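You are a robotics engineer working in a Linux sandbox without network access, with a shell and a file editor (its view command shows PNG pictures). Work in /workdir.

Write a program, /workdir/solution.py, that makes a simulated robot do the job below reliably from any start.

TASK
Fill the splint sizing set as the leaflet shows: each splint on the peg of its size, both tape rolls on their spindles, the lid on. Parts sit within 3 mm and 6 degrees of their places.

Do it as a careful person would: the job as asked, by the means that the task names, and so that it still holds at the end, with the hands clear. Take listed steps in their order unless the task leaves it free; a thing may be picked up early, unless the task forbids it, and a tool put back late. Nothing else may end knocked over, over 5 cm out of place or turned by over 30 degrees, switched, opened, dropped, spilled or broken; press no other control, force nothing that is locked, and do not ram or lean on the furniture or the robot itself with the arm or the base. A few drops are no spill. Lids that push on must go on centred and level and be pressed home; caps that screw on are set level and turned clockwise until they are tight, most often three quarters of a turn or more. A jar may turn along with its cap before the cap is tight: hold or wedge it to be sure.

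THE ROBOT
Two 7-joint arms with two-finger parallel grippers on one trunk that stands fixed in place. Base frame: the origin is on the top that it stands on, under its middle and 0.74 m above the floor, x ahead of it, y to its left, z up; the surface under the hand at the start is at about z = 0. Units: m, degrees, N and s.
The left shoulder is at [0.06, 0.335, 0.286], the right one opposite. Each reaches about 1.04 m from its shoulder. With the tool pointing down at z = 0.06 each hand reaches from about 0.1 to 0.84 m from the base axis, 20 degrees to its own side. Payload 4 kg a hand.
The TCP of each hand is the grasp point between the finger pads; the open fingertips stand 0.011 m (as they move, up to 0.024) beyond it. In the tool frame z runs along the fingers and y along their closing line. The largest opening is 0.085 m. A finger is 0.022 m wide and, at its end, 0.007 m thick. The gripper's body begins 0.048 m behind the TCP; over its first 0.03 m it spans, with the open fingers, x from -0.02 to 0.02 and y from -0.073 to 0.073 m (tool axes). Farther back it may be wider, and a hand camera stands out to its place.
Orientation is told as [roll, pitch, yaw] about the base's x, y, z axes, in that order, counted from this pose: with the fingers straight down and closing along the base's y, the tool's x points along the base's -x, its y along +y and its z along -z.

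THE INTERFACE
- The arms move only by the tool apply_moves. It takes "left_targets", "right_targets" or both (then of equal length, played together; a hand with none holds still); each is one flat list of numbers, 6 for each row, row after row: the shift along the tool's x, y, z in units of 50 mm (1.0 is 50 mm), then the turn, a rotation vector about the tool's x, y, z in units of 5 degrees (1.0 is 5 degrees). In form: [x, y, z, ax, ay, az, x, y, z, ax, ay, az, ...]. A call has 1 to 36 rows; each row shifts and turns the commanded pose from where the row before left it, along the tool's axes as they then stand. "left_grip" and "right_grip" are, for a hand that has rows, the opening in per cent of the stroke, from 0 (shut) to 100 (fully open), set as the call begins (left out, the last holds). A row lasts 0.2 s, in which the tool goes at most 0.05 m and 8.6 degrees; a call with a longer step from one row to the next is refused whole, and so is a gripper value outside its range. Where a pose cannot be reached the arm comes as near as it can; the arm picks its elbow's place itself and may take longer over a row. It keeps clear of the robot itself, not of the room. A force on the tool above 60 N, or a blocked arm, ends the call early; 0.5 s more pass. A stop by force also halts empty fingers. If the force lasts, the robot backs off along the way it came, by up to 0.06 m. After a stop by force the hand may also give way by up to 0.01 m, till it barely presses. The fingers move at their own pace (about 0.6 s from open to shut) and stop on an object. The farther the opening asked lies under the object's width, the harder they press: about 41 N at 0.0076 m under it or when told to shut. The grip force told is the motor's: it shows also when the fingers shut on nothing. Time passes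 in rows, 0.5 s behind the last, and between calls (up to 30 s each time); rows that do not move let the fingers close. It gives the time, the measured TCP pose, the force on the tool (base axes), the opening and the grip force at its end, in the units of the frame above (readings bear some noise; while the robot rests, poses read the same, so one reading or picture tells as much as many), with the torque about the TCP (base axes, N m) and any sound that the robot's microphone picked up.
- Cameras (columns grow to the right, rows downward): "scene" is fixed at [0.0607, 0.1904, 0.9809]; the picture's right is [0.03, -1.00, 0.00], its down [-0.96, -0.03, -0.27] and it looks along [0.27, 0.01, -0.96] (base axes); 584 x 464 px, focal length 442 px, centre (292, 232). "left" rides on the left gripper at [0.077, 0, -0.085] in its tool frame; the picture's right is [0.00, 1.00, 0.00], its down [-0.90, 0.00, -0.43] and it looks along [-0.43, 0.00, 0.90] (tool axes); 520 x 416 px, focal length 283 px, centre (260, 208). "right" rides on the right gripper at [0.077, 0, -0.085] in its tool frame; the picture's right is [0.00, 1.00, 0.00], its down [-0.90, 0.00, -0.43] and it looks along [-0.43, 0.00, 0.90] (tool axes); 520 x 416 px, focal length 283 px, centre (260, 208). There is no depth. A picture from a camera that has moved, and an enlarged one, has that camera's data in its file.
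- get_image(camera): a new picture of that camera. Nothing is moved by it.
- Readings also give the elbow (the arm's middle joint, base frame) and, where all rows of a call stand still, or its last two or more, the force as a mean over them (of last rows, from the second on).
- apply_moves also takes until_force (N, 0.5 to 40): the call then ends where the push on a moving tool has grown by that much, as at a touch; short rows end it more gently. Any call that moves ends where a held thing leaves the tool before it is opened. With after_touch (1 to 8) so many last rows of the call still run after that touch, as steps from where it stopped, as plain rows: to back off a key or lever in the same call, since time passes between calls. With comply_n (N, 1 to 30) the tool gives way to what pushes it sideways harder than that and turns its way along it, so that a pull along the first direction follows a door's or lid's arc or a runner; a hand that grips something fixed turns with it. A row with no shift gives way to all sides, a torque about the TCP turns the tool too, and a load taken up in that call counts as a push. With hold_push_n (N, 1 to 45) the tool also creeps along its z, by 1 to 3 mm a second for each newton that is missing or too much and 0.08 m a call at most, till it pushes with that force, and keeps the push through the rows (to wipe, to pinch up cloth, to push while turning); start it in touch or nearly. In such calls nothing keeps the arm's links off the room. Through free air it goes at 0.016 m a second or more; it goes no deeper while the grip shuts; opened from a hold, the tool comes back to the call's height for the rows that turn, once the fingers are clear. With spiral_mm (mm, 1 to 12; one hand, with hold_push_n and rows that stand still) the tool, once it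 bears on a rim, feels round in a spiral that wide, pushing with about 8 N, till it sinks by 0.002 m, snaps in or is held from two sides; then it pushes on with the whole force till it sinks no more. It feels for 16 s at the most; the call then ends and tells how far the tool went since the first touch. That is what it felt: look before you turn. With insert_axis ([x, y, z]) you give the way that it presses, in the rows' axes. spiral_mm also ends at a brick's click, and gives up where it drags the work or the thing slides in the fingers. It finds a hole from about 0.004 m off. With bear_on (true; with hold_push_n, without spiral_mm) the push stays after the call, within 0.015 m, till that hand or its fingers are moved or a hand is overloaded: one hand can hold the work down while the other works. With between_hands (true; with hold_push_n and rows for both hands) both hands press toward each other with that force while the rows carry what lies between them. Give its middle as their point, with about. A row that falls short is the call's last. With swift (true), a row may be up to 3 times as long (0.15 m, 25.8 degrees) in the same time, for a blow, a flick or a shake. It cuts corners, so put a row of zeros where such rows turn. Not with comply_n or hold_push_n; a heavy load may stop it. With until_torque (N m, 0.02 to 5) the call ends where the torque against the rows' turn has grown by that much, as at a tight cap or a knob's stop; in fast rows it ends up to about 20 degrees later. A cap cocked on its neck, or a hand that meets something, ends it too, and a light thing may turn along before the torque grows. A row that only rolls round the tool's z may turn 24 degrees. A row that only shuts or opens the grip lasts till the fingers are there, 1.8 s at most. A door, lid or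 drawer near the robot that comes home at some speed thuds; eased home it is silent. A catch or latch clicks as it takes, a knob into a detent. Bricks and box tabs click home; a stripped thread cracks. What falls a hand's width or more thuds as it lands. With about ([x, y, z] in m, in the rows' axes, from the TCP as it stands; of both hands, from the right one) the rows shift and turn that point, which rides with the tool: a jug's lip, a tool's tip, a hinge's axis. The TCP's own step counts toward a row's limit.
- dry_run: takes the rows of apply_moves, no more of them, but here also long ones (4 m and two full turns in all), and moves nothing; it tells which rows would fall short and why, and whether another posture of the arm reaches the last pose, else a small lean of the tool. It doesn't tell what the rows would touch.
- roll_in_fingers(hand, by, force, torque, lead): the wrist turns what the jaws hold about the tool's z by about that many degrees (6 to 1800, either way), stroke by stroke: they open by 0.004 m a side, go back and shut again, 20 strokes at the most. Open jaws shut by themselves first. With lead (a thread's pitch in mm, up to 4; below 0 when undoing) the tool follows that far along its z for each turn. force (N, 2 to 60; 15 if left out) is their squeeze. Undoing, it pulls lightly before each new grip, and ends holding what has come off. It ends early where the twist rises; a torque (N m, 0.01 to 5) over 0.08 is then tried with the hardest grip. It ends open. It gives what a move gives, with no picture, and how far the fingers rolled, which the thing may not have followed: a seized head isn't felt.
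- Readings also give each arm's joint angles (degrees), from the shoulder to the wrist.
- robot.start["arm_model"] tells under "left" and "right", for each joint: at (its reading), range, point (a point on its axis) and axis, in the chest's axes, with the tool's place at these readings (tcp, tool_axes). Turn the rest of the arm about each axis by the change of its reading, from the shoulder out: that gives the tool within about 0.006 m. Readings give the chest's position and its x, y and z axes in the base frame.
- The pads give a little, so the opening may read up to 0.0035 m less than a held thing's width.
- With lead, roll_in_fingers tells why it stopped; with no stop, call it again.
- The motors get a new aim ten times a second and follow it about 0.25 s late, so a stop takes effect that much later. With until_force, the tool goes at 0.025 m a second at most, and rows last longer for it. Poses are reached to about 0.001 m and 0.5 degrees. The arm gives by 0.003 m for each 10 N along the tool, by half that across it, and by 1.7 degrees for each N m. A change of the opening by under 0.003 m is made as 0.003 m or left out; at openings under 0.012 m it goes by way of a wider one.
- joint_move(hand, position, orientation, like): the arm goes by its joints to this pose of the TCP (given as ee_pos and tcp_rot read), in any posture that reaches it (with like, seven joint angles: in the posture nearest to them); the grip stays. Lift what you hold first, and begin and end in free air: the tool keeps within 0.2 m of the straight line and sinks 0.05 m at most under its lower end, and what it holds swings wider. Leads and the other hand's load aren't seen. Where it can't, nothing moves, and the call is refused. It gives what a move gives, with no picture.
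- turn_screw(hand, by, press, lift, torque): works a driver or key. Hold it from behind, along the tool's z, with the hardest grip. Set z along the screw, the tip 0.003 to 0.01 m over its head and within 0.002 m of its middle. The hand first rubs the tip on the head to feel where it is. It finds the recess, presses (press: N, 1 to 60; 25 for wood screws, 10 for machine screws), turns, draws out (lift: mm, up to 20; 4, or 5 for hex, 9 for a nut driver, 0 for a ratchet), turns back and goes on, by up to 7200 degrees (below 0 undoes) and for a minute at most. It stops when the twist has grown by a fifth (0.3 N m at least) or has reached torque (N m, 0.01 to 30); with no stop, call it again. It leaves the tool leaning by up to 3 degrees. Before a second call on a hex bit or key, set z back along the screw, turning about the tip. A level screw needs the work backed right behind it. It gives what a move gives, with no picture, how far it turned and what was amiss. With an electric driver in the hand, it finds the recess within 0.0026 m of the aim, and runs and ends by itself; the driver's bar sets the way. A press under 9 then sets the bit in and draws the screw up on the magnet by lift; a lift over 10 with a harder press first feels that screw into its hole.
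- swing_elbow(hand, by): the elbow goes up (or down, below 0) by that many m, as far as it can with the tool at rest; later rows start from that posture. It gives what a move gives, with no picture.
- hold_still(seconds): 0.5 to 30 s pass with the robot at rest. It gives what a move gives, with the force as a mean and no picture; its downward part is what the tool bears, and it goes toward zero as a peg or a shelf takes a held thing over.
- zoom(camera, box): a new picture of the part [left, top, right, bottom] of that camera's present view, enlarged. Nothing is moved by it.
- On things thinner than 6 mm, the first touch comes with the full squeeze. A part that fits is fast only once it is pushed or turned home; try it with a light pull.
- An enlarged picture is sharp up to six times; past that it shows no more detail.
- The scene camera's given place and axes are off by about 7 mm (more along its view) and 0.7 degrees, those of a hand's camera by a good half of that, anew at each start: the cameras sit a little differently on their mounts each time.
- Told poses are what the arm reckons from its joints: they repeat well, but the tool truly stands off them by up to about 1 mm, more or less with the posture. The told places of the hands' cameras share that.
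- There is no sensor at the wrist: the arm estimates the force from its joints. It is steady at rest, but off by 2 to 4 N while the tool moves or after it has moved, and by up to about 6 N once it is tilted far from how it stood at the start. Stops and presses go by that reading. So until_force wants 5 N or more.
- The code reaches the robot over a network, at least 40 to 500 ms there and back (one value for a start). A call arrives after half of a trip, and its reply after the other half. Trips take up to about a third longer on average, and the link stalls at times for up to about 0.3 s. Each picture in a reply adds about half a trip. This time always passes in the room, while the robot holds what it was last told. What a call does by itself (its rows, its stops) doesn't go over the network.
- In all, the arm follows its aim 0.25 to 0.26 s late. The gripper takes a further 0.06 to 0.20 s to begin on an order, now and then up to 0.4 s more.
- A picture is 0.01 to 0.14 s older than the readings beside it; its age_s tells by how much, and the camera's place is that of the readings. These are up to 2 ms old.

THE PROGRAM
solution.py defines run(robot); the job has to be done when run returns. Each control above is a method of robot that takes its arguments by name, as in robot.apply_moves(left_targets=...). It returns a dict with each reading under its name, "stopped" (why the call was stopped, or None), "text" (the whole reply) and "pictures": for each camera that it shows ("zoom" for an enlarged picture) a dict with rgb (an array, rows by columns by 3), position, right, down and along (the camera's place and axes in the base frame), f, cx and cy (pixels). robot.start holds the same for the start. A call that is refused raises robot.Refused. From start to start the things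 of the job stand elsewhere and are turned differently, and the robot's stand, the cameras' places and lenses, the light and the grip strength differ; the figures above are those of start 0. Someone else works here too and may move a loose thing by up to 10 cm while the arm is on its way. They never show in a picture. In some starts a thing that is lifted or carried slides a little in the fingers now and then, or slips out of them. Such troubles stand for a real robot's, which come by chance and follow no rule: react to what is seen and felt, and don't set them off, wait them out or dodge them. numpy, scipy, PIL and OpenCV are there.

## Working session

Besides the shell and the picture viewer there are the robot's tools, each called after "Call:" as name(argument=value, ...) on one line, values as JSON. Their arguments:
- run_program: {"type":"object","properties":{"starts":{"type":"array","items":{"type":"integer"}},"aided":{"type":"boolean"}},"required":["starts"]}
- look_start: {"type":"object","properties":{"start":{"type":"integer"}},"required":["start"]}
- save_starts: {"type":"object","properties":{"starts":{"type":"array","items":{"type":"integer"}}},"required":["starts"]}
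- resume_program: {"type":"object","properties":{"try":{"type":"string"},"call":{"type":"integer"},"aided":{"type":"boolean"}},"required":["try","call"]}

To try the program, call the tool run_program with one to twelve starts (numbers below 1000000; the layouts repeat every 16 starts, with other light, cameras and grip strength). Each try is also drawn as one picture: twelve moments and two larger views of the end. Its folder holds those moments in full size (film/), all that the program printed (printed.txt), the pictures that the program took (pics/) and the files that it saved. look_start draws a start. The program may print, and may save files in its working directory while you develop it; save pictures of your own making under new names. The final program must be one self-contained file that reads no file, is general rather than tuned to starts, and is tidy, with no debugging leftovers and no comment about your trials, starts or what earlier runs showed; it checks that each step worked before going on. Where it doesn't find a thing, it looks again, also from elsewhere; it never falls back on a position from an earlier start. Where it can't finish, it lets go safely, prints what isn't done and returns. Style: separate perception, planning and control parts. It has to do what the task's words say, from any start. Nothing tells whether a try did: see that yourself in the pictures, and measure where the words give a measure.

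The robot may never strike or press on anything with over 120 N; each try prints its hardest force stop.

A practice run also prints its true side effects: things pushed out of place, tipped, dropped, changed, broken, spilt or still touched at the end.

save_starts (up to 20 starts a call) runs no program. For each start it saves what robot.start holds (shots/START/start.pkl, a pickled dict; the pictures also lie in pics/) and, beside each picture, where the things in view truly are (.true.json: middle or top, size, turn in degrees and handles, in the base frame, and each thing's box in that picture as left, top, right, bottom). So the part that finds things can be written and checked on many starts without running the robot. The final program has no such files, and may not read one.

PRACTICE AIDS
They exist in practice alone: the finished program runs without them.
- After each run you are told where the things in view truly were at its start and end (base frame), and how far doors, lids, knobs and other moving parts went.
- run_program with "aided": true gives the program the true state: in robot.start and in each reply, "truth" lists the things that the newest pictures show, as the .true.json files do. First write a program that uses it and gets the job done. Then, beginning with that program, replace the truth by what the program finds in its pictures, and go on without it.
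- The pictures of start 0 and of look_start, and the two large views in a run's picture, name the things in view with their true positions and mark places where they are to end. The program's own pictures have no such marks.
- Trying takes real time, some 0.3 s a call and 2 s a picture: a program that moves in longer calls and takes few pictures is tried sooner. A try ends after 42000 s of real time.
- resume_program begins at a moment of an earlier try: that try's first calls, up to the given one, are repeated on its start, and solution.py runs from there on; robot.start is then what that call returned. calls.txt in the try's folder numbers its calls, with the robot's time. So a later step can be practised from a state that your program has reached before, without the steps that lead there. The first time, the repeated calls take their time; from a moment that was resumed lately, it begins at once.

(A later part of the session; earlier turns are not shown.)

```bash
cd /workdir && cut -c1-200 runs/013_start5/dev.txt | sed -n 1,110p
```

```text
[32s c21] survey [370. 220.   0.] y-135.0 t0.0 leaf [615.8  -6.4   0. ] y-137.1 t0.0 black[351. 526.] green[517. 446.] blue[308. 330.] purple[67. 53.] red[509. 353.] orange[347.   9.] yellow[217.  78.
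[39s c23] drive right [ 355. -278.  396.] y-170 l0 roll 2 elb 15
[43s c26] drive left [352. 532. 166.] y75 l6 roll 137 elb 45
[48s c29] drive left [371. 223. 171.] y75 l6 roll 86 elb 52
[48s c30] fit_stand [366.7 219.3   2.1] y-135.3 t0.5 sup 0.95 seen 0.80
[53s c32] drive left [367. 219. 171.] y-165 l6 roll -44 elb 10
[53s c33] fit_stand [369.  216.    2.2] y-135.2 t0.4 sup 0.96 seen 0.81
[57s c35] drive left [371. 217. 171.] y-60 l6 roll -140 elb 21
[57s c36] fit_stand [371.  219.    2.2] y-135.2 t0.5 sup 0.98 seen 0.82
[57s c36] calibrate_mount [-0.6 -2.1  1.8] [-2.1 -3.3 -1.1]/10 [368.8 218.2   0. ] y-135.3 t0.0
[61s c38] drive left [354. 521. 166.] y-60 l6 roll -86 elb 41
[61s c40] fit_resting black [354.9 527.2  -1. ] y0.0 t0.0 sup 0.87 seen 1.00 | true-est [0.1 0.8 0.8] y33 tilt 0/0
[61s c40] best_spin None max 0.0
[67s c42] drive left [349. 527. 165.] y180 l6 roll 41 elb 6
[67s c44] fit_resting black [355.  526.8  -0.7] y-0.0 t0.0 sup 0.66 seen 1.00 | true-est [-0.   1.2  0.5] y33 tilt 0/0
[67s c44] fit_resting black [355.3 526.7  -0. ] y-0.0 t0.0 sup 0.53 seen 1.00 | true-est [-0.3  1.3 -0.1] y33 tilt 0/0
[67s c44] fit_resting black [358.2 512.4  14.9] y124.3 t90.0 sup 0.22 seen 1.00 | true-est [12.1 -6.8 12.1] y-91 tilt 0/90
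[67s c44] fit_resting black [363.8 515.8  14.9] y137.6 t90.0 sup 0.25 seen 1.00 | true-est [11.2 -6.1 12.1] y-105 tilt 0/90
[67s c44] fit_resting black [351.2 510.9  14.9] y102.8 t90.0 sup 0.22 seen 1.00 | true-est [ 9.8 -9.4 12.1] y-70 tilt 0/90
[67s c44] best_spin 33.1 max 7.9
[67s c44] transfer == black splint (size 8) left yaw 165 lean 0 spin 0 goal [364.4 171.6  22. ] y-135.3 t0.0
[70s c46] drive left [355. 527. 122.] y165 l0 roll 48 elb 11
[70s c48] fit_resting black [354.5 527.1  -1.1] y33.1 t0.0 sup 0.92 seen 1.00 | true-est [0.5 0.9 1. ] y-0 tilt 0/0
[76s c51] feel_towards short -0.2 err[-0.5  0.  -0.2]
[78s c52] set_opening 25.3 -> 29.2 F 16.4
[78s c54] fit_held black d[ 0.2 -0.1 -0.9] rot[-0.2 -1.  -0. ] sup 0.90 seen 0.52 col 0.46 | true-est [0.5 0.1 1. ] y-0 tilt 0/0
[82s c56]   !! transfer the black splint (size 8) does not go on
[83s c58] drive left [359. 560. 132.] y172 l-0 roll 46 elb 6 w 29.2 F 17.0
[83s c60] fit_held black d[ 0.4 -0.  -1.1] rot[-0.4 -1.3 -0. ] sup 1.00 seen 0.51 col 0.32 | true-est [0.8 0.3 1.5] y-0 tilt 1/0
[90s c63] feel_towards short 0.9 err[0.3 0.2 0.9]
[91s c64] set_opening 40.8 -> 41.2 F 0.1
[93s c67] fit_resting black [359.7 559.7  -1. ] y40.0 t0.0 sup 0.91 seen 1.00 | true-est [1.3 0.3 0.9] y-0 tilt 0/0
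[93s c67] best_spin 39.3 max 13.9
[93s c67] transfer == black splint (size 8) left yaw 171 lean 0 spin 0 goal [364.4 171.6  22. ] y-135.3 t0.0
[96s c69] drive left [360. 560. 122.] y171 l0 roll 46 elb 8
[96s c71] fit_resting black [359.8 559.8  -1.1] y39.3 t0.0 sup 0.93 seen 1.00 | true-est [1.2 0.2 0.9] y1 tilt 0/0
[102s c74] feel_towards short -0.2 err[-0.1  0.1 -0.2]
[104s c75] set_opening 25.3 -> 29.2 F 16.7
[104s c77] fit_held black d[ 0.5  0.1 -1.1] rot[-0.  -1.1  0. ] sup 0.92 seen 0.52 col 0.47 | true-est [ 1.1 -0.   0.9] y1 tilt 0/0
[115s c82] drive left [364. 172. 131.] y-3 l-0 roll 134 elb 83 w 29.2 F 17.3
[115s c84] fit_held black d[ 0.7  0.1 -1.2] rot[ 0.  -1.4 -0. ] sup 0.97 seen 0.51 col 0.86 | true-est [ 0.7 -0.5  1.2] y0 tilt 0/0
[115s c84] fit_stand [368.8 218.5   0. ] y-135.3 t0.0 sup 0.96 seen 0.74
[122s c87] feel_towards short 0.8 err[ 0.3 -0.7  0.8]
[123s c88] set_opening 40.8 -> 41.2 F 0.0
[124s c90] fit_stand [369.4 219.5   0.3] y-135.3 t0.0 sup 0.96 seen 0.68
[124s c91] fit_on_post black d[ 0.  -0.5 -0.1] sup 0.76 seen 1.00 col 0.77 | true-est [ 0.1 -1.4 -0.1] y0 tilt 0/0
[124s c91] best_spin -134.5 max 13.0
[124s c91] in_place black splint (size 8) True [ 0.3  0.3 -0.1] y0.7 t0.0
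[130s c94] drive left [521. 450. 165.] y45 l6 roll 150 elb 22
[130s c96] fit_resting green [515.8 450.9  -0.6] y-0.0 t0.0 sup 0.89 seen 1.00 | true-est [0.2 0.1 0.5] y53 tilt 0/0
[130s c96] best_spin 53.5 max 6.3
[130s c96] transfer == green splint (size 7) left yaw 101 lean 0 spin 0 goal [397.6 205.2  22. ] y-135.3 t0.0
[135s c98] drive left [516. 451. 122.] y101 l0 roll 99 elb 17
[135s c99] ## TRUTH moved green [516. 451.  26.] (53.0, 0) -> [577. 383.  26.] 53.0 1
[135s c100] fit_resting green [576.  383.6  -0.4] y53.5 t0.0 sup 0.75 seen 1.00 | true-est [1.  0.4 0.3] y-1 tilt 0/0
[135s c100]   !! transfer the green splint (size 7) is not where it was
[137s c102] drive left [575. 389. 165.] y105 l6 roll 93 elb 13
[137s c104] fit_resting green [575.9 383.4  -0.5] y53.5 t0.0 sup 0.91 seen 1.00 | true-est [1.1 0.6 0.4] y-1 tilt 0/0
[137s c104] best_spin 52.6 max 13.0
[137s c104] transfer == green splint (size 7) left yaw 101 lean 0 spin 0 goal [397.6 205.2  22. ] y-135.3 t0.0
[140s c106] drive left [576. 383. 122.] y101 l0 roll 91 elb 18
[140s c108] fit_resting green [576.1 383.5  -0.6] y52.6 t0.0 sup 0.94 seen 1.00 | true-est [0.9 0.5 0.6] y-1 tilt 0/0
[148s c111] feel_towards short -0.3 err[-0.2 -0.3 -0.3]
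[149s c112] set_opening 23.7 -> 27.6 F 17.2
[149s c114] fit_held green d[ 0.3 -0.  -0.3] rot[-0.3 -1.  -0. ] sup 0.91 seen 0.58 col 0.89 | true-est [ 1.  -0.5  0.6] y-1 tilt 0/0
[160s c119] drive left [398. 205. 132.] y-87 l0 roll -93 elb 66 w 27.6 F 16.9
[160s c121] fit_held green d[-0.4 -0.1  0.4] rot[-0.2 -0.2  0. ] sup 0.96 seen 0.58 col 0.85 | true-est [ 0.9 -0.2  0.5] y-1 tilt 0/0
[160s c121] fit_stand [369. 218.   0.] y-135.2 t0.0 sup 0.97 seen 0.73
[167s c124] feel_towards short 1.6 err[ 0.6 -0.1  1.6]
[169s c125] set_opening 39.2 -> 38.8 F 0.1
[170s c127] fit_stand [369.  218.1   0.1] y-135.3 t0.0 sup 0.90 seen 0.75
[170s c128] fit_on_post green d[0.2 0.  1. ] sup 0.28 seen 1.00 col 0.72 | true-est [ 0.6  0.1 -1.1] y0 tilt 0/0
[174s c131] drive left [405. 233. 274.] y-105 l6 roll -91 elb 32
[179s c134] drive left [419. 182. 274.] y135 l6 roll 30 elb 10
[184s c137] drive left [368. 196. 274.] y15 l6 roll 147 elb 2
[188s c141] drive left [300. -78. 274.] y15 l6 roll 109 elb 13
[194s c144] drive left [357. -85. 274.] y150 l6 roll -17 elb 43
[200s c149] drive left [153. 227. 332.] y135 l6 roll -6 elb 23
[207s c153] drive left [ 58. 243. 400.] y15 l6 roll 84 elb 60
[217s c160] drive left [687. 305. 274.] y150 l6 roll 37 elb 33
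[222s c163] drive left [633. 305. 274.] y30 l6 roll 147 elb 18
[226s c167] drive left [375. 473. 274.] y60 l6 roll 149 elb 3
[231s c170] drive left [421. 500. 274.] y180 l6 roll 32 elb 13
[241s c177] drive left [  8. -92. 274.] y45 l6 roll 38 elb 27
[246s c180] drive left [ 60. -78. 274.] y165 l6 roll -80 elb 5
[256s c186] drive left [667. 594. 275.] y-75 l18 roll -78 elb 47
[260s c190] drive left [682. 539. 263.] y-75 l30 roll -91 elb 32
[270s c196] drive left [  8. 625. 396.] y-80 l0 roll -2 elb 15
[273s c198] drive right [ 339. -318.  263.] y165 l30 roll 63 elb 37
[277s c201] drive right [ 442. -259.  263.] y75 l30 roll 136 elb 7
[290s c208] drive right [-131.  151.  275.] y-45 l18 roll -32 elb 16
[296s c212] drive right [-136.  193.  275.] y60 l18 roll -129 elb 37
[296s c214]   !! drive the right arm has no way there
[296s c214]   !! drive the right arm has no way there
[296s c214]   !! drive the right arm has no way there
[296s c214]   !! drive the right arm has no way there
[296s c215]   dry: right hand would fall short: row 1, 2, 3, 4, 5, 6, 7, 8, 9, 10, 11, 12, 13, 14, 15, 16, 17, 18, 19, 20, 21 (row 1: the arm would meet the other arm; short by 0.039 m and 8.0 degrees
[296s c216]   dry: right hand would fall short: row 1, 2, 3, 4, 5, 6, 7, 8, 9, 10, 11, 12, 13, 14, 15, 16, 17, 18, 19, 20, 21 (row 1: the arm would meet the other arm; short by 0.039 m and 8.0 degrees
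[296s c216]   !! drive the right arm has no way there
[296s c217]   dry: right hand would fall short: row 1, 2, 3, 4, 5, 6, 7, 8, 9, 10, 11, 12, 13, 14, 15, 16, 17, 18, 19, 20, 21 (row 1: the arm would meet the other arm; short by 0.04 m and 8.0 degrees;
[296s c218]   dry: right hand would fall short: row 1, 2, 3, 4, 5, 6, 7, 8, 9, 10, 11, 12, 13, 14, 15, 16, 17, 18, 19, 20, 21 (row 1: the arm would meet the other arm; short by 0.04 m and 8.0 degrees;
[296s c218]   !! drive the right arm has no way there
[296s c219]   dry: right hand would fall short: row 1, 2, 3, 4, 5, 6, 7, 8, 9, 10, 11, 12, 13, 14, 15, 16, 17, 18, 19, 20, 21, 22 (row 1: the arm would meet the other arm; short by 0.039 m and 8.0 deg
[296s c220]   dry: right hand would fall short: row 1, 2, 3, 4, 5, 6, 7, 8, 9, 10, 11, 12, 13, 14, 15, 16, 17, 18, 19, 20, 21, 22 (row 1: the arm would meet the other arm; short by 0.039 m and 8.0 deg
[296s c220]   !! drive the right arm has no way there
[296s c221]   dry: right hand would fall short: row 1, 2, 3, 4, 5, 6, 7, 8, 9, 10, 11, 12, 13, 14, 15, 16, 17, 18, 19, 20, 21, 22 (row 1: the arm would meet the other arm; short by 0.04 m and 8.0 degr
[296s c222]   dry: right hand would fall short: row 1, 2, 3, 4, 5, 6, 7, 8, 9, 10, 11, 12, 13, 14, 15, 16, 17, 18, 19, 20, 21, 22 (row 1: the arm would meet the other arm; short by 0.04 m and 8.0 degr
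[296s c222]   !! drive the right arm has no way there
[296s c222]   !! drive the right arm has no way there
[296s c222]   !! drive the right arm has no way there
```

```bash
cd /workdir && grep -n "tape\|!!\|dry\|drive" runs/013_start0/dev.txt | tail -n 75 | cut -c1-230 | awk 'NR<=42'; echo; grep -m1 "would meet" runs/013_start5/dev.txt; grep -h "fit_on_post" runs/013_start*/dev.txt | cut -c1-130
```

```text
245:[615s c384]   dry: left hand would fall short: row 4 (row 4: joint 1 at its end (1 is at the shoulder); short by 0.011 m and 1.0 degrees; another posture of the arm reaches the last pose)
246:[617s c386]   dry: left hand would fall short: row 4 (row 4: joint 1 at its end (1 is at the shoulder); short by 0.011 m and 1.0 degrees; another posture of the arm reaches the last pose)
247:[617s c386]   !! drive the left arm has no way there
248:[622s c389] drive left [197.  70. 148.] y30 l18 roll 94 elb 123
249:[622s c391] fit_resting tape [166.1  52.4   0.5] y-0.0 t0.0 sup 1.00 seen 1.00 | true-est [-0.1  0.6  0. ] y64 tilt 0/0
250:[622s c391] transfer == tape roll 2 left yaw 72 lean -8 spin 168 goal [282.3 184.2  22. ] y29.6 t0.0
251:[622s c392]   dry: left hand would fall short: row 3, 4, 5, 6, 7 (row 3: joint 1 at its end (1 is at the shoulder); short by 0.006 m and 7.0 degrees; another posture of the arm reaches the last pose)
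252:[626s c394]   dry: left hand would fall short: row 3, 4, 5, 6, 7 (row 3: joint 1 at its end (1 is at the shoulder); short by 0.006 m and 7.0 degrees; another posture of the arm reaches the last pose)
253:[626s c394]   !! drive the left arm has no way there
254:[626s c394]   !! transfer the left arm has no way there
255:[626s c396] fit_resting tape [166.   52.4   0.4] y-0.0 t0.0 sup 1.00 seen 1.00 | true-est [-0.   0.6  0.1] y64 tilt 0/0
256:[626s c396] transfer == tape roll 2 left yaw 72 lean -8 spin 168 goal [282.3 184.2  22. ] y29.6 t0.0
257:[626s c397]   dry: left hand would fall short: row 3, 4, 5, 6, 7 (row 3: joint 1 at its end (1 is at the shoulder); short by 0.006 m and 7.0 degrees; another posture of the arm reaches the last pose)
258:[630s c399]   dry: left hand would fall short: row 3, 4, 5, 6, 7 (row 3: joint 1 at its end (1 is at the shoulder); short by 0.006 m and 7.0 degrees; another posture of the arm reaches the last pose)
259:[630s c399]   !! drive the left arm has no way there
260:[630s c399]   !! transfer the left arm has no way there
261:[630s c401] fit_resting tape [166.   52.4   0.4] y-0.0 t0.0 sup 1.00 seen 1.00 | true-est [-0.   0.6  0.1] y64 tilt 0/0
262:[630s c401] transfer == tape roll 2 left yaw 72 lean -8 spin 168 goal [282.3 184.2  22. ] y29.6 t0.0
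263:[630s c402]   dry: left hand would fall short: row 3, 4, 5, 6, 7 (row 3: joint 1 at its end (1 is at the shoulder); short by 0.006 m and 7.0 degrees; another posture of the arm reaches the last pose)
264:[634s c404]   dry: left hand would fall short: row 3, 4, 5, 6, 7 (row 3: joint 1 at its end (1 is at the shoulder); short by 0.006 m and 7.0 degrees; another posture of the arm reaches the last pose)
265:[634s c404]   !! drive the left arm has no way there
266:[634s c404]   !! transfer the left arm has no way there
267:[634s c406] fit_resting tape [166.   52.4   0.4] y-0.0 t0.0 sup 1.00 seen 1.00 | true-est [-0.   0.6  0.1] y64 tilt 0/0
268:[634s c406] transfer == tape roll 2 left yaw 72 lean -8 spin 168 goal [282.3 184.2  22. ] y29.6 t0.0
269:[634s c407]   dry: left hand would fall short: row 3, 4, 5, 6, 7 (row 3: joint 1 at its end (1 is at the shoulder); short by 0.006 m and 7.0 degrees; another posture of the arm reaches the last pose)
270:[638s c409]   dry: left hand would fall short: row 3, 4, 5, 6, 7 (row 3: joint 1 at its end (1 is at the shoulder); short by 0.006 m and 7.0 degrees; another posture of the arm reaches the last pose)
271:[638s c409]   !! drive the left arm has no way there
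272:[638s c409]   !! transfer the left arm has no way there
273:[638s c411] fit_resting tape [166.   52.4   0.4] y-0.0 t0.0 sup 1.00 seen 1.00 | true-est [-0.   0.6  0.1] y64 tilt 0/0
274:[638s c411] transfer == tape roll 2 left yaw 72 lean -8 spin 168 goal [282.3 184.2  22. ] y29.6 t0.0
275:[638s c412]   dry: left hand would fall short: row 3, 4, 5, 6, 7 (row 3: joint 1 at its end (1 is at the shoulder); short by 0.006 m and 7.0 degrees; another posture of the arm reaches the last pose)
276:[643s c414]   dry: left hand would fall short: row 3, 4, 5, 6, 7 (row 3: joint 1 at its end (1 is at the shoulder); short by 0.006 m and 7.0 degrees; another posture of the arm reaches the last pose)
277:[643s c414]   !! drive the left arm has no way there
278:[643s c414]   !! transfer the left arm has no way there
279:[643s c416] fit_resting tape [166.   52.4   0.4] y-0.0 t0.0 sup 1.00 seen 1.00 | true-est [-0.   0.6  0.1] y64 tilt 0/0
280:[643s c416] transfer == tape roll 2 left yaw 72 lean -8 spin 168 goal [282.3 184.2  22. ] y29.6 t0.0
281:[643s c417]   dry: left hand would fall short: row 3, 4, 5, 6, 7 (row 3: joint 1 at its end (1 is at the shoulder); short by 0.006 m and 7.0 degrees; another posture of the arm reaches the last pose)
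282:[647s c419]   dry: left hand would fall short: row 3, 4, 5, 6, 7 (row 3: joint 1 at its end (1 is at the shoulder); short by 0.006 m and 7.0 degrees; another posture of the arm reaches the last pose)
283:[647s c419]   !! drive the left arm has no way there
284:[647s c419]   !! transfer the left arm has no way there
285:[647s c421] fit_resting tape [166.   52.4   0.4] y-0.0 t0.0 sup 1.00 seen 1.00 | true-est [-0.   0.6  0.1] y64 tilt 0/0
286:[647s c421] transfer == tape roll 2 left yaw 72 lean -8 spin 168 goal [282.3 184.2  22. ] y29.6 t0.0

[296s c215]   dry: right hand would fall short: row 1, 2, 3, 4, 5, 6, 7, 8, 9, 10, 11, 12, 13, 14, 15, 16, 17, 18, 19, 20, 21 (row 1: the arm would meet the other arm; short by 0.039 m and 8.0 degrees; another posture of the arm reaches the last pose)
[170s c99] fit_on_post black d[ 0.1 -0.  -1.2] sup 0.82 seen 1.00 col 0.89 | true-est [-0.6  1.2  1.1] y-0 tilt 0/0
[226s c130] fit_on_post green d[ 0.1 -0.1  1.2] sup 0.61 seen 1.00 col 0.73 | true-est [ 0.5  0.6 -1.2] y-1 tilt 0/0
[283s c162] fit_on_post blue d[ 0.4  0.1 -0.4] sup 0.90 seen 1.00 col 0.78 | true-est [-0.9 -0.4  0.5] y1 tilt 0/0
[289s c166] fit_on_post blue d[ 0.2 -0.1 -1.8] sup 0.81 seen 1.00 col 0.72 | true-est [-0.9  0.5  1.8] y1 tilt 0/0
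[334s c194] fit_on_post purple d[ 0.2  0.  -2.6] sup 0.74 seen 1.00 col 0.81 | true-est [-1.5  1.2  2.7] y-1 tilt 0/0
[338s c198] fit_on_post purple d[ 0.1  0.  -2.6] sup 0.77 seen 1.00 col 0.81 | true-est [-1.5  1.1  2.7] y0 tilt 0/0
[366s c217] fit_on_post purple d[ 0.3 -0.  -0.1] sup 0.65 seen 1.00 col 0.80 | true-est [-0.7  0.9  0.2] y-1 tilt 0/0
[408s c245] fit_on_post red d[ 0.1  0.2 -0.9] sup 0.91 seen 1.00 col 0.85 | true-est [-0.5 -0.2  1.1] y-1 tilt 0/0
[452s c273] fit_on_post orange d[ 0.1 -0.  -1.8] sup 0.65 seen 1.00 col 0.77 | true-est [-1.3  1.2  2.1] y1 tilt 0/0
[492s c300] fit_on_post yellow d[-0.   0.3 -0.2] sup 0.83 seen 1.00 col 0.84 | true-est [-0.6 -0.3  0.5] y1 tilt 0/0
[554s c335] fit_on_post white d[ 0.2 -0.2  0.9] sup 0.88 seen 1.00 col 0.99 | true-est [-0.7 -0.  -0.4] y0 tilt 0/0
[598s c365] fit_on_post tape d[-0.3  0.2  0.5] sup 1.00 seen 1.00 col 1.00 | true-est [-154.4  -87.9  -22. ] y148 tilt 0/0
[124s c91] fit_on_post black d[ 0.  -0.5 -0.1] sup 0.76 seen 1.00 col 0.77 | true-est [ 0.1 -1.4 -0.1] y0 tilt 0/0
[170s c128] fit_on_post green d[0.2 0.  1. ] sup 0.28 seen 1.00 col 0.72 | true-est [ 0.6  0.1 -1.1] y0 tilt 0/0
[1431s c942] fit_on_post blue d[0.  0.2 1. ] sup 0.51 seen 1.00 col 0.71 | true-est [-0.1 -0.2 -0.9] y-11 tilt 0/0
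[1437s c946] fit_on_post blue d[-0.2 -0.1 -1.7] sup 0.92 seen 1.00 col 0.68 | true-est [-0.3  0.3  1.7] y-11 tilt 0/0
[1440s c950] fit_on_post blue d[-0.3 -0.1 -1.2] sup 0.75 seen 1.00 col 0.65 | true-est [-0.1  0.2  1.2] y-1 tilt 0/0
[1463s c969] fit_on_post blue d[-0.4 -0.2 -0.2] sup 0.86 seen 1.00 col 0.67 | true-est [ 0.2 -0.6  0.3] y3 tilt 0/0
[1466s c973] fit_on_post blue d[-0.2 -0.1  0.3] sup 0.62 seen 1.00 col 0.68 | true-est [ 0.  -0.6 -0.2] y-1 tilt 0/0
[1489s c992] fit_on_post blue d[-0.2 -0.  -1. ] sup 0.75 seen 1.00 col 0.69 | true-est [0.2 0.7 1. ] y-1 tilt 0/0
[1571s c1048] fit_on_post purple d[-0.2  0.  -0.3] sup 0.92 seen 1.00 col 0.84 | true-est [1.  0.  0.4] y3 tilt 0/0
[1576s c1052] fit_on_post purple d[-0.2  0.   0.2] sup 0.84 seen 1.00 col 0.77 | true-est [ 0.7  0.5 -0.1] y3 tilt 0/0
[1582s c1057] fit_on_post purple d[-0.2 -0.1 -0.5] sup 0.80 seen 1.00 col 0.78 | true-est [0.9 0.4 0.6] y-0 tilt 0/0
[1607s c1077] fit_on_post purple d[ 0.1 -0.   0.4] sup 0.22 seen 1.00 col 0.77 | true-est [ 1.9  0.3 -0.3] y0 tilt 0/0
[2964s c1953] fit_on_post red d[-0.1 -0.  -1. ] sup 0.98 seen 1.00 col 0.89 | true-est [ 0.9 -0.8  1.2] y-5 tilt 0/0
[2970s c1957] fit_on_post red d[ 0.1 -0.2  0.9] sup 0.37 seen 1.00 col 0.79 | true-est [ 0.4 -0.7 -0.7] y-5 tilt 0/0
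[4538s c2999] fit_on_post orange d[ 0.   0.4 -0.3] sup 0.85 seen 1.00 col 0.80 | true-est [ 1.3 -0.4  0.6] y-1 tilt 0/0
[4584s c3031] fit_on_post yellow d[-0.   0.1  1. ] sup 0.74 seen 1.00 col 0.77 | true-est [-0.8 -0.2 -0.6] y0 tilt 0/0
[4589s c3035] fit_on_post yellow d[-0.2  0.2 -0.3] sup 0.90 seen 1.00 col 0.72 | true-est [-0.3 -0.1  0.7] y0 tilt 0/0
[4637s c3067] fit_on_post white d[-0.  0.  0.] sup 0.93 seen 1.00 col 1.00 | true-est [0.2 0.1 0.4] y-1 tilt 0/0
[4679s c3097] fit_on_post tape d[-0.4 -0.3  0.6] sup 1.00 seen 1.00 col 0.99 | true-est [ 1.  -0.6 -0.1] y-56 tilt 0/0
[4724s c3129] fit_on_post tape d[ 0.3 -0.4 -0.6] sup 0.97 seen 1.00 col 1.00 | true-est [ 41.  -41.7   1.1] y16 tilt 0/0
```

```bash
cd /workdir && ls -la --time-style=full-iso runs/013_start0 runs/013_start5 | head -30; tail -n 16 runs/013_start0/dev.txt | head -3; grep END runs/013_start5/dev.txt; ls runs/013_start5/pics | wc -l; du -sh runs; df -h . | tail -1
```

```text
runs/013_start0:
total 1544
drwxr-xr-x  4 agent agent    4096 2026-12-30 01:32:56.884365793 +0000 .
drwxr-xr-x 26 agent agent    4096 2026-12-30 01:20:57.888335467 +0000 ..
-rw-r--r--  1 agent agent    9938 1970-01-01 00:00:00.000000000 +0000 calls.txt
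-rw-r--r--  1 agent agent   31210 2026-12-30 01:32:33.084364789 +0000 dev.txt
drwxr-xr-x  2 agent agent    4096 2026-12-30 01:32:56.704365785 +0000 film
-rw-r--r--  1 agent agent 1406168 1970-01-01 00:00:00.000000000 +0000 film.png
drwxr-xr-x  2 agent agent   12288 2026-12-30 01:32:32.937033466 +0000 pics
-rw-r--r--  1 agent agent     518 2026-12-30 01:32:33.084364789 +0000 printed.txt
-rw-r--r--  1 agent agent   93409 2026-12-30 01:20:57.897622135 +0000 solution.py

runs/013_start5:
total 1656
drwxr-xr-x  4 agent agent    4096 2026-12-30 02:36:10.172525787 +0000 .
drwxr-xr-x 26 agent agent    4096 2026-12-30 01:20:57.888335467 +0000 ..
-rw-r--r--  1 agent agent   74220 1970-01-01 00:00:00.000000000 +0000 calls.txt
-rw-r--r--  1 agent agent   77952 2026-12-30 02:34:40.816522018 +0000 dev.txt
drwxr-xr-x  2 agent agent    4096 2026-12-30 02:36:09.748525769 +0000 film
-rw-r--r--  1 agent agent 1345768 1970-01-01 00:00:00.000000000 +0000 film.png
drwxr-xr-x  2 agent agent   69632 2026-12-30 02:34:40.716338230 +0000 pics
-rw-r--r--  1 agent agent    1748 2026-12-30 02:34:40.816522018 +0000 printed.txt
-rw-r--r--  1 agent agent   93409 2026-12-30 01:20:56.295818940 +0000 solution.py
[704s c464] END cpu 23
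[704s c464] TRUE stand [371. 224.  25.] (-139.0, 0)
[704s c464] TRUE white [429. 312.  42.] (-138.0, 0)
[4756s c3156] END cpu 212
2096
644M	runs
/dev/vda        252G  2.1G   80G   3% /
```

```bash
cd /workdir && python3 - <<'E'
import pickle
st=pickle.load(open('shots/0/start.pkl','rb'))
for side in ('left','right'):
    m=st['arm_model'][side]
    print(side, {k:(v if k!='joints' else '') for k,v in m.items()} if isinstance(m,dict) else '')
    for j in (m['joints'] if isinstance(m,dict) and 'joints' in m else m): print('  ',j)
E
sed -n 225,247p runs/013_start0/dev.txt | cut -c1-220; sed -n 1,80p xlib.py
```

```text
left {'at': [0.85, 14.21, 36.55, 90.44, -8.58, 78.19, -143.37], 'range': [[-175.0, 175.0], [-126.0, 126.0], [-175.0, 175.0], [2.0, 145.0], [-175.0, 175.0], [-117.0, 117.0], [-175.0, 175.0]], 'point': [[0.06, 0.33, -0.1283], [0.0601, 0.3354, 0.0], [0.1118, 0.341, 0.204], [0.1671, 0.335, 0.407], [0.3344, 0.4516, 0.3634], [0.4177, 0.5133, 0.3417], [0.4178, 0.5132, 0.1743]], 'axis': [[0.0, 0.0, -1.0], [0.0148, 0.9999, 0.0], [0.2455, -0.0036, 0.9694], [-0.5653, 0.8118, 0.1462], [0.7856, 0.5839, -0.2046], [-0.5965, 0.8026, 0.0001], [-0.0001, 0.0001, -1.0]], 'slides': [False, False, False, False, False, False, False], 'tcp': [0.4178, 0.5132, 0.0322], 'tool_axes': [[-1.0, 0.0002, 0.0001], [0.0002, 1.0, 0.0001], [-0.0001, 0.0001, -1.0]]}
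   at
   range
   point
   axis
   slides
   tcp
   tool_axes
right {'at': [52.9, 24.27, 5.03, 69.39, -1.95, 86.32, 131.76], 'range': [[-175.0, 175.0], [-126.0, 126.0], [-175.0, 175.0], [2.0, 145.0], [-175.0, 175.0], [-117.0, 117.0], [-175.0, 175.0]], 'point': [[0.06, -0.33, -0.1283], [0.0643, -0.3332, 0.0], [0.1215, -0.2681, 0.1918], [0.1689, -0.1949, 0.3834], [0.3029, -0.0357, 0.3702], [0.3733, 0.0432, 0.3636], [0.3736, 0.0433, 0.1961]], 'axis': [[0.0, 0.0, 1.0], [-0.7976, 0.6032, 0.0], [-0.2479, -0.3278, -0.9117], [-0.7462, 0.6647, -0.0361], [-0.6655, -0.7438, 0.0623], [-0.7453, 0.6667, -0.0022], [-0.0028, 0.0001, 1.0]], 'slides': [False, False, False, False, False, False, False], 'tcp': [0.374, 0.0433, 0.0541], 'tool_axes': [[-1.0, 0.001, -0.0028], [0.001, 1.0, -0.0001], [0.0028, -0.0001, -1.0]]}
   at
   range
   point
   axis
   slides
   tcp
   tool_axes
[598s c365] in_place tape roll 1 True [ 0.1 -0.3  0.5] y54.0 t0.0
[598s c366]   dry: left hand would fall short: row 4, 5 (row 4: joint 1 at its end (1 is at the shoulder); short by 0.024 m and 1.0 degrees; another posture of the arm reaches the last pose)
[602s c368]   dry: left hand would fall short: row 4, 5 (row 4: joint 1 at its end (1 is at the shoulder); short by 0.024 m and 1.0 degrees; another posture of the arm reaches the last pose)
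[602s c368]   !! drive the left arm has no way there
[602s c369]   dry: left hand would fall short: row 4, 5 (row 4: joint 1 at its end (1 is at the shoulder); short by 0.034 m and 3.0 degrees; another posture of the arm reaches the last pose)
[605s c371]   dry: left hand would fall short: row 4, 5 (row 4: joint 1 at its end (1 is at the shoulder); short by 0.034 m and 3.0 degrees; another posture of the arm reaches the last pose)
[605s c371]   !! drive the left arm has no way there
[605s c372]   dry: left hand would fall short: row 3, 4, 5 (row 3: joint 1 at its end (1 is at the shoulder); short by 0.006 m and 1.0 degrees; another posture of the arm reaches the last pose)
[607s c374]   dry: left hand would fall short: row 3, 4, 5 (row 3: joint 1 at its end (1 is at the shoulder); short by 0.006 m and 1.0 degrees; another posture of the arm reaches the last pose)
[607s c374]   !! drive the left arm has no way there
[607s c375]   dry: left hand would fall short: row 4, 5 (row 4: joint 1 at its end (1 is at the shoulder); short by 0.016 m and 2.0 degrees; another posture of the arm reaches the last pose)
[610s c377]   dry: left hand would fall short: row 4, 5 (row 4: joint 1 at its end (1 is at the shoulder); short by 0.016 m and 2.0 degrees; another posture of the arm reaches the last pose)
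[610s c377]   !! drive the left arm has no way there
[610s c377]   !! locate there is no viewpoint to be had
[610s c378]   dry: left hand would fall short: row 4, 5 (row 4: joint 1 at its end (1 is at the shoulder); short by 0.007 m and 1.0 degrees; another posture of the arm reaches the last pose)
[612s c380]   dry: left hand would fall short: row 4, 5 (row 4: joint 1 at its end (1 is at the shoulder); short by 0.007 m and 1.0 degrees; another posture of the arm reaches the last pose)
[612s c380]   !! drive the left arm has no way there
[612s c381]   dry: left hand would fall short: row 5, 6 (row 5: joint 1 at its end (1 is at the shoulder); short by 0.007 m and 2.0 degrees; another posture of the arm reaches the last pose)
[615s c383]   dry: left hand would fall short: row 5, 6 (row 5: joint 1 at its end (1 is at the shoulder); short by 0.007 m and 2.0 degrees; another posture of the arm reaches the last pose)
[615s c383]   !! drive the left arm has no way there
[615s c384]   dry: left hand would fall short: row 4 (row 4: joint 1 at its end (1 is at the shoulder); short by 0.011 m and 1.0 degrees; another posture of the arm reaches the last pose)
[617s c386]   dry: left hand would fall short: row 4 (row 4: joint 1 at its end (1 is at the shoulder); short by 0.011 m and 1.0 degrees; another posture of the arm reaches the last pose)
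[617s c386]   !! drive the left arm has no way there
import numpy as np, time, pickle
from PIL import Image
from scipy.spatial.transform import Rotation as Rot
R0=np.diag([-1.,1,-1])
def RM(r,p,y): return Rot.from_euler('xyz',[r,p,y],degrees=True).as_matrix()@R0
class X:
    def __init__(s,robot):
        s.r=robot; s.last=robot.start
    def pose(s,h): return np.array(s.last[h+'_ee_pos']),RM(*s.last[h+'_tcp_rot'])
    def rows(s,h,p1,R1,step=0.045,ang=8):
        p0,Ra=s.pose(h)
        rv=Rot.from_matrix(Ra.T@R1).as_rotvec()
        n=int(max(1,np.ceil(np.linalg.norm(p1-p0)/step),np.ceil(np.degrees(np.linalg.norm(rv))/ang)))
        out=[];R=Ra
        for i in range(n):
            out+=list(R.T@(p1-p0)/n/0.05)+list(np.degrees(rv)/n/5)
            R=R@Rot.from_rotvec(rv/n).as_matrix()
        return [float(v) for v in out]
    def go(s,h,p,rpy,grip=None,step=0.045,**kw):
        rows=s.rows(h,np.array(p,float),RM(*rpy),step)
        a={h+'_targets':rows}
        if grip is not None: a[h+'_grip']=grip
        s.last=s.r.apply_moves(**a,**kw)
        print('go',np.round(p,4),np.round(rpy,1),'->',s.last[h+'_ee_pos'],s.last[h+'_tcp_rot'],s.last[h+'_force'],s.last[h+'_gripper_width'],s.last[h+'_grasp_force'],s.last['stopped'],list(s.last['pictures']))
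        return s.last
    def zoom_at(s,h,P,half,pic=None):
        c=pic or s.r.get_image(camera=h)['pictures'][h]
        d=np.array(P)-c['position']; z=d@c['along']
        u=c['cx']+c['f']*(d@c['right'])/z; v=c['cy']+c['f']*(d@c['down'])/z
        w=c['f']*half/z
        return s.r.zoom(camera=h,box=[int(max(0,u-w*1.25)),int(max(0,v-w)),int(min(520,u+w*1.25)),int(min(416,v+w))])['pictures']['zoom']
def truth(r,name):
    return [t for t in r['truth'] if name in t['name']]
def Rz(a): return Rot.from_euler('z',a,degrees=True).as_matrix()
def Ry(a): return Rot.from_euler('y',a,degrees=True).as_matrix()
def tool(yaw,lean=0,side=0): return Rz(yaw)@R0@Ry(lean)@Rot.from_euler('x',side,degrees=True).as_matrix()
def rpy(R): return [float(v) for v in Rot.from_matrix(R@R0.T).as_euler('xyz',degrees=True)]
def ik(h,p,R):
    sg=1 if h=='left' else -1
    S=np.array([0.06,0.33*sg,0.286]); W=p-0.3095*R[:,2]; d=W-S; r=np.hypot(*d[:2]); D=np.linalg.norm(d)
    a,b=0.4208,0.3144
    q4=np.degrees(np.arccos(np.clip((D*D-a*a-b*b)/(2*a*b),-1,1)))
    q2=np.degrees(np.arctan2(r,d[2])-np.arctan2(b*np.sin(np.radians(q4)),a+b*np.cos(np.radians(q4))))
    az=np.degrees(np.arctan2(d[1],d[0]))
    M=(Rz(az)@Ry(q2+q4)).T@R@np.diag([-1.,-1,1])
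    e=Rot.from_matrix(M).as_euler('ZYZ',degrees=True)
    return [float(v) for v in (-sg*az,q2,0,q4,sg*e[0],e[1],sg*e[2])]
def jm(x,h,p,R):
    p=np.array(p,float); q=ik(h,p,R); t=x.last['t']
    try:
        x.last=x.r.joint_move(hand=h,position=[float(v) for v in p],orientation=rpy(R),like=q)
    except x.r.Refused as e:
        print('refused',p,np.round(q),e); return False
    print('jm',h,p.round(3),np.round(q),'->',x.last[h+'_joint angles'],(np.array(x.last[h+'_ee_pos'])-p).round(4),round(x.last['t']-t,1))
    return True
def aim(P,dist,yaw,lean):
    R=tool(yaw,lean); al=R@np.array([-0.431,0,0.9023])
    return np.array(P)-dist*al-R@np.array([0.077,0,-0.085]),R
```

```bash
cd /workdir && grep -v "drive\|dry" runs/013_start5/dev.txt | awk '/\[13[89][0-9]s|\[14[0-9][0-9]s|\[15[0-9][0-9]s|\[29[2-7][0-9]s/' | cut -c1-175 | head -90
```

```text
[1383s c907]   !! locate the green splint (size 7) cannot be found
[1392s c913] fit_resting blue [307.7 327.6  -0.6] y0.0 t0.0 sup 0.88 seen 1.00 | true-est [ 0.3 -0.6  0.6] y27 tilt 0/0
[1392s c913] best_spin None max 0.0
[1398s c918] fit_resting blue [307.7 327.4  -0.4] y0.0 t0.0 sup 0.96 seen 1.00 | true-est [ 0.3 -0.4  0.5] y27 tilt 0/0
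[1398s c918] best_spin 27.5 max 11.9
[1398s c918] transfer == blue splint (size 6) right yaw -33 lean 8 spin 0 goal [430.4 236.5  22. ] y-135.1 t0.0
[1402s c922] fit_resting blue [308.  327.1  -0.9] y27.5 t0.0 sup 0.97 seen 1.00 | true-est [ 0.  -0.1  0.9] y-0 tilt 0/0
[1409s c925] feel_towards short 0.5 err[ 0.3 -0.3  0.4]
[1410s c926] set_opening 22.1 -> 26.4 F 17.6
[1410s c928] fit_held blue d[ 0.1 -0.  -0.1] rot[ 0.1 -0.2  0. ] sup 0.84 seen 0.59 col 0.92 | true-est [0.1 0.  0.9] y-0 tilt 0/0
[1422s c935] fit_held blue d[ 0.2 -0.  -0.6] rot[ 0.1 -0.9  0. ] sup 0.97 seen 0.56 col 0.79 | true-est [0.3 0.1 0.4] y-10 tilt 0/0
[1422s c935] fit_stand [369.2 218.   -0. ] y-135.2 t0.0 sup 0.88 seen 0.49
[1428s c938] feel_towards short 1.7 err[-0.1  0.5  1.7]
[1430s c939] set_opening 37.6 -> 37.2 F 0.0
[1431s c941] fit_stand [369.2 217.9  -0.1] y-135.2 t0.0 sup 0.88 seen 0.60
[1431s c942] fit_on_post blue d[0.  0.2 1. ] sup 0.51 seen 1.00 col 0.71 | true-est [-0.1 -0.2 -0.9] y-11 tilt 0/0
[1431s c942] best_spin None max 0.7
[1437s c945] fit_stand [369.6 217.5   0. ] y-135.0 t0.0 sup 0.86 seen 0.79
[1437s c946] fit_on_post blue d[-0.2 -0.1 -1.7] sup 0.92 seen 1.00 col 0.68 | true-est [-0.3  0.3  1.7] y-11 tilt 0/0
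[1437s c946] best_spin -145.3 max 14.6
[1437s c946] in_place blue splint (size 6) False [ 0.2 -0.1 -1.7] y-10.2 t0.0
[1437s c946] transfer == blue splint (size 6) right yaw -85 lean 0 spin 0 goal [430.5 235.8  22. ] y-135.0 t0.0
[1440s c949] fit_stand [369.6 217.6   0. ] y-135.2 t0.0 sup 0.93 seen 0.71
[1440s c950] fit_on_post blue d[-0.3 -0.1 -1.2] sup 0.75 seen 1.00 col 0.65 | true-est [-0.1  0.2  1.2] y-1 tilt 0/0
[1447s c953] feel_towards short -0.3 err[-0.4 -0.1 -0.3]
[1448s c954] set_opening 22.1 -> 26.4 F 16.7
[1448s c956] fit_held blue d[-0.8 -0.1 -0.6] rot[ 0.  -0.4  0. ] sup 0.91 seen 0.54 col 0.71 | true-est [ 0.3 -0.7  1.2] y3 tilt 0/0
[1454s c962] fit_held blue d[-0.8 -0.  -0.6] rot[ 0.1 -0.4 -0. ] sup 0.83 seen 0.54 col 0.77 | true-est [ 0.9 -0.1  0.7] y3 tilt 0/0
[1454s c962] fit_stand [369.  217.4   0.1] y-135.2 t0.0 sup 0.92 seen 0.82
[1460s c965] feel_towards short 0.8 err[-0.2 -0.2  0.8]
[1462s c966] set_opening 37.6 -> 37.6 F 0.1
[1463s c968] fit_stand [369.3 217.6   0. ] y-135.2 t0.0 sup 0.92 seen 0.76
[1463s c969] fit_on_post blue d[-0.4 -0.2 -0.2] sup 0.86 seen 1.00 col 0.67 | true-est [ 0.2 -0.6  0.3] y3 tilt 0/0
[1463s c969] best_spin -130.9 max 14.6
[1463s c969] in_place blue splint (size 6) False [ 0.4 -0.1 -0.2] y4.2 t0.0
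[1463s c969] transfer == blue splint (size 6) right yaw -83 lean 0 spin 0 goal [430.2 235.8  22. ] y-135.2 t0.0
[1466s c972] fit_stand [369.3 217.5   0.1] y-135.2 t0.0 sup 0.90 seen 0.72
[1466s c973] fit_on_post blue d[-0.2 -0.1  0.3] sup 0.62 seen 1.00 col 0.68 | true-est [ 0.  -0.6 -0.2] y-1 tilt 0/0
[1473s c976] feel_towards short -1.0 err[-0.3 -0.4 -1. ]
[1474s c977] set_opening 22.1 -> 26.0 F 16.7
[1474s c979] fit_held blue d[ 0.1 -0.1  0.3] rot[ 0.1 -1.2  0. ] sup 0.84 seen 0.53 col 0.73 | true-est [ 0.1 -0.6 -0.2] y-0 tilt 0/0
[1479s c985] fit_held blue d[-0.1 -0.1  0.6] rot[ 0.1 -0.9  0. ] sup 0.84 seen 0.53 col 0.81 | true-est [-0.2  0.1 -0.7] y-1 tilt 0/0
[1479s c985] fit_stand [369.3 217.3   0. ] y-135.2 t0.0 sup 0.95 seen 0.75
[1486s c988] feel_towards short 2.3 err[0.  0.5 2.3]
[1487s c989] set_opening 37.6 -> 37.2 F 0.0
[1489s c991] fit_stand [369.1 217.1  -0.1] y-135.2 t0.0 sup 0.92 seen 0.70
[1489s c992] fit_on_post blue d[-0.2 -0.  -1. ] sup 0.75 seen 1.00 col 0.69 | true-est [0.2 0.7 1. ] y-1 tilt 0/0
[1489s c992] best_spin -135.0 max 14.1
[1489s c992] in_place blue splint (size 6) True [ 0.1 -0.1 -1. ] y0.1 t0.0
[1496s c997] fit_resting purple [67.5 55.7 -0.4] y0.0 t0.0 sup 0.72 seen 1.00 | true-est [0.5 0.3 0.5] y-103 tilt 0/0
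[1496s c997] fit_resting purple [67.4 55.7 -0. ] y0.0 t0.0 sup 0.71 seen 1.00 | true-est [0.6 0.3 0.1] y-103 tilt 0/0
[1496s c997] fit_resting purple [60.8 63.7 12.5] y-33.2 t90.0 sup 0.18 seen 1.00 | true-est [-12.8   5.4  11.5] y-70 tilt 0/90
[1496s c997] fit_resting purple [46.1 49.9 12.5] y14.7 t90.0 sup 0.20 seen 1.00 | true-est [-1.2  0.1 11.5] y-118 tilt 0/90
[1496s c997] fit_resting purple [63.2 50.2 12.5] y31.3 t90.0 sup 0.21 seen 1.00 | true-est [-15.6  -6.6  11.5] y-134 tilt 0/90
[1496s c997] best_spin -102.9 max 14.4
[1496s c997] transfer == purple splint (size 5) right yaw -103 lean -16 spin None goal [210. -70.   0.] y-100.0 t0.0
[1503s c1001] fit_resting purple [67.1 55.7 -0.4] y-102.9 t0.0 sup 0.74 seen 1.00 | true-est [0.9 0.3 0.5] y-0 tilt 0/0
[1503s c1001] fit_resting purple [67.2 55.9 -0. ] y-0.0 t0.0 sup 0.72 seen 1.00 | true-est [0.8 0.1 0.1] y-103 tilt 0/0
[1503s c1001] fit_resting purple [62.5 30.3 12.5] y79.9 t90.0 sup 0.37 seen 1.00 | true-est [ 1.4  2.2 11.5] y177 tilt 0/90
[1503s c1001] fit_resting purple [69.8 68.  12.5] y-101.6 t90.0 sup 0.41 seen 1.00 | true-est [ 3.  11.4 11.5] y-1 tilt 0/90
[1503s c1001] fit_resting purple [66.5 67.9 12.5] y-89.8 t90.0 sup 0.28 seen 1.00 | true-est [ 1.4 12.  11.5] y-13 tilt 0/90
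[1510s c1004] feel_towards short -0.4 err[-0.  -0.2 -0.3]
[1511s c1005] set_opening 20.5 -> 24.8 F 16.6
[1511s c1007] fit_held purple d[-0.1 -0.   0.2] rot[ 0.2 -0.6 -0. ] sup 0.79 seen 0.58 col 0.93 | true-est [-0.1  0.3  0.5] y-0 tilt 0/0
[1518s c1013] fit_held purple d[-0.3 -0.   0.4] rot[ 0.2 -0.2 -0.1] sup 0.90 seen 0.58 col 0.91 | true-est [0.6 0.1 0.7] y0 tilt 0/0
[1525s c1016] feel_towards short 1.9 err[ 0.2 -0.2  1.9]
[1527s c1017] set_opening 36.0 -> 36.0 F 0.0
[1528s c1020] fit_resting purple [210.5 -69.1  -1.1] y-100.0 t0.0 sup 0.77 seen 1.00 | true-est [ 0.5 -0.9  1.2] y0 tilt 0/0
[1528s c1020] best_spin -100.0 max 9.0
[1528s c1020] transfer == purple splint (size 5) left yaw 128 lean 0 spin 0 goal [462.6 267.7  22. ] y-135.2 t0.0
[1544s c1028] fit_resting purple [210.1 -69.2  -1.1] y-100.0 t0.0 sup 0.93 seen 1.00 | true-est [ 0.9 -0.8  1.2] y-0 tilt 0/0
[1550s c1031] feel_towards short 0.3 err[-0.  -0.   0.3]
[1552s c1032] set_opening 20.5 -> 24.4 F 16.4
[1552s c1034] fit_held purple d[ 0.5 -0.1 -1.2] rot[-0.1 -1.2 -0. ] sup 0.96 seen 0.49 col 0.94 | true-est [-0.1 -0.7  1.2] y-0 tilt 0/0
[1561s c1041] fit_held purple d[ 0.4  0.  -3.1] rot[-0.1 -1.5  0. ] sup 0.98 seen 0.48 col 0.92 | true-est [ 0.8 -0.6  2.9] y2 tilt 0/0
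[1561s c1041] fit_stand [368.8 217.5  -0. ] y-135.4 t0.0 sup 0.79 seen 0.54
[1568s c1044] feel_towards short 0.3 err[-0.2 -0.3  0.3]
[1569s c1045] set_opening 36.0 -> 36.4 F 0.0
[1571s c1047] fit_stand [368.6 217.5   0. ] y-135.3 t0.0 sup 0.81 seen 0.51
[1571s c1048] fit_on_post purple d[-0.2  0.  -0.3] sup 0.92 seen 1.00 col 0.84 | true-est [1.  0.  0.4] y3 tilt 0/0
[1571s c1048] best_spin None max 1.8
[1576s c1051] fit_stand [368.8 217.1  -0. ] y-135.3 t0.0 sup 0.87 seen 0.80
[1576s c1052] fit_on_post purple d[-0.2  0.   0.2] sup 0.84 seen 1.00 col 0.77 | true-est [ 0.7  0.5 -0.1] y3 tilt 0/0
[1576s c1052] best_spin -131.5 max 4.8
[1576s c1052] in_place purple splint (size 5) False [ 0.1 -0.1  0.2] y3.8 t0.0
[1576s c1052] transfer == purple splint (size 5) left yaw -84 lean 0 spin 0 goal [462.5 267.5  22. ] y-135.3 t0.0
[1582s c1056] fit_stand [368.7 217.3  -0. ] y-135.3 t0.0 sup 0.93 seen 0.66
[1582s c1057] fit_on_post purple d[-0.2 -0.1 -0.5] sup 0.80 seen 1.00 col 0.78 | true-est [0.9 0.4 0.6] y-0 tilt 0/0
[1589s c1060] feel_towards short -0.4 err[ 0.3  0.3 -0.4]
[1590s c1061] set_opening 20.5 -> 24.4 F 16.7
```

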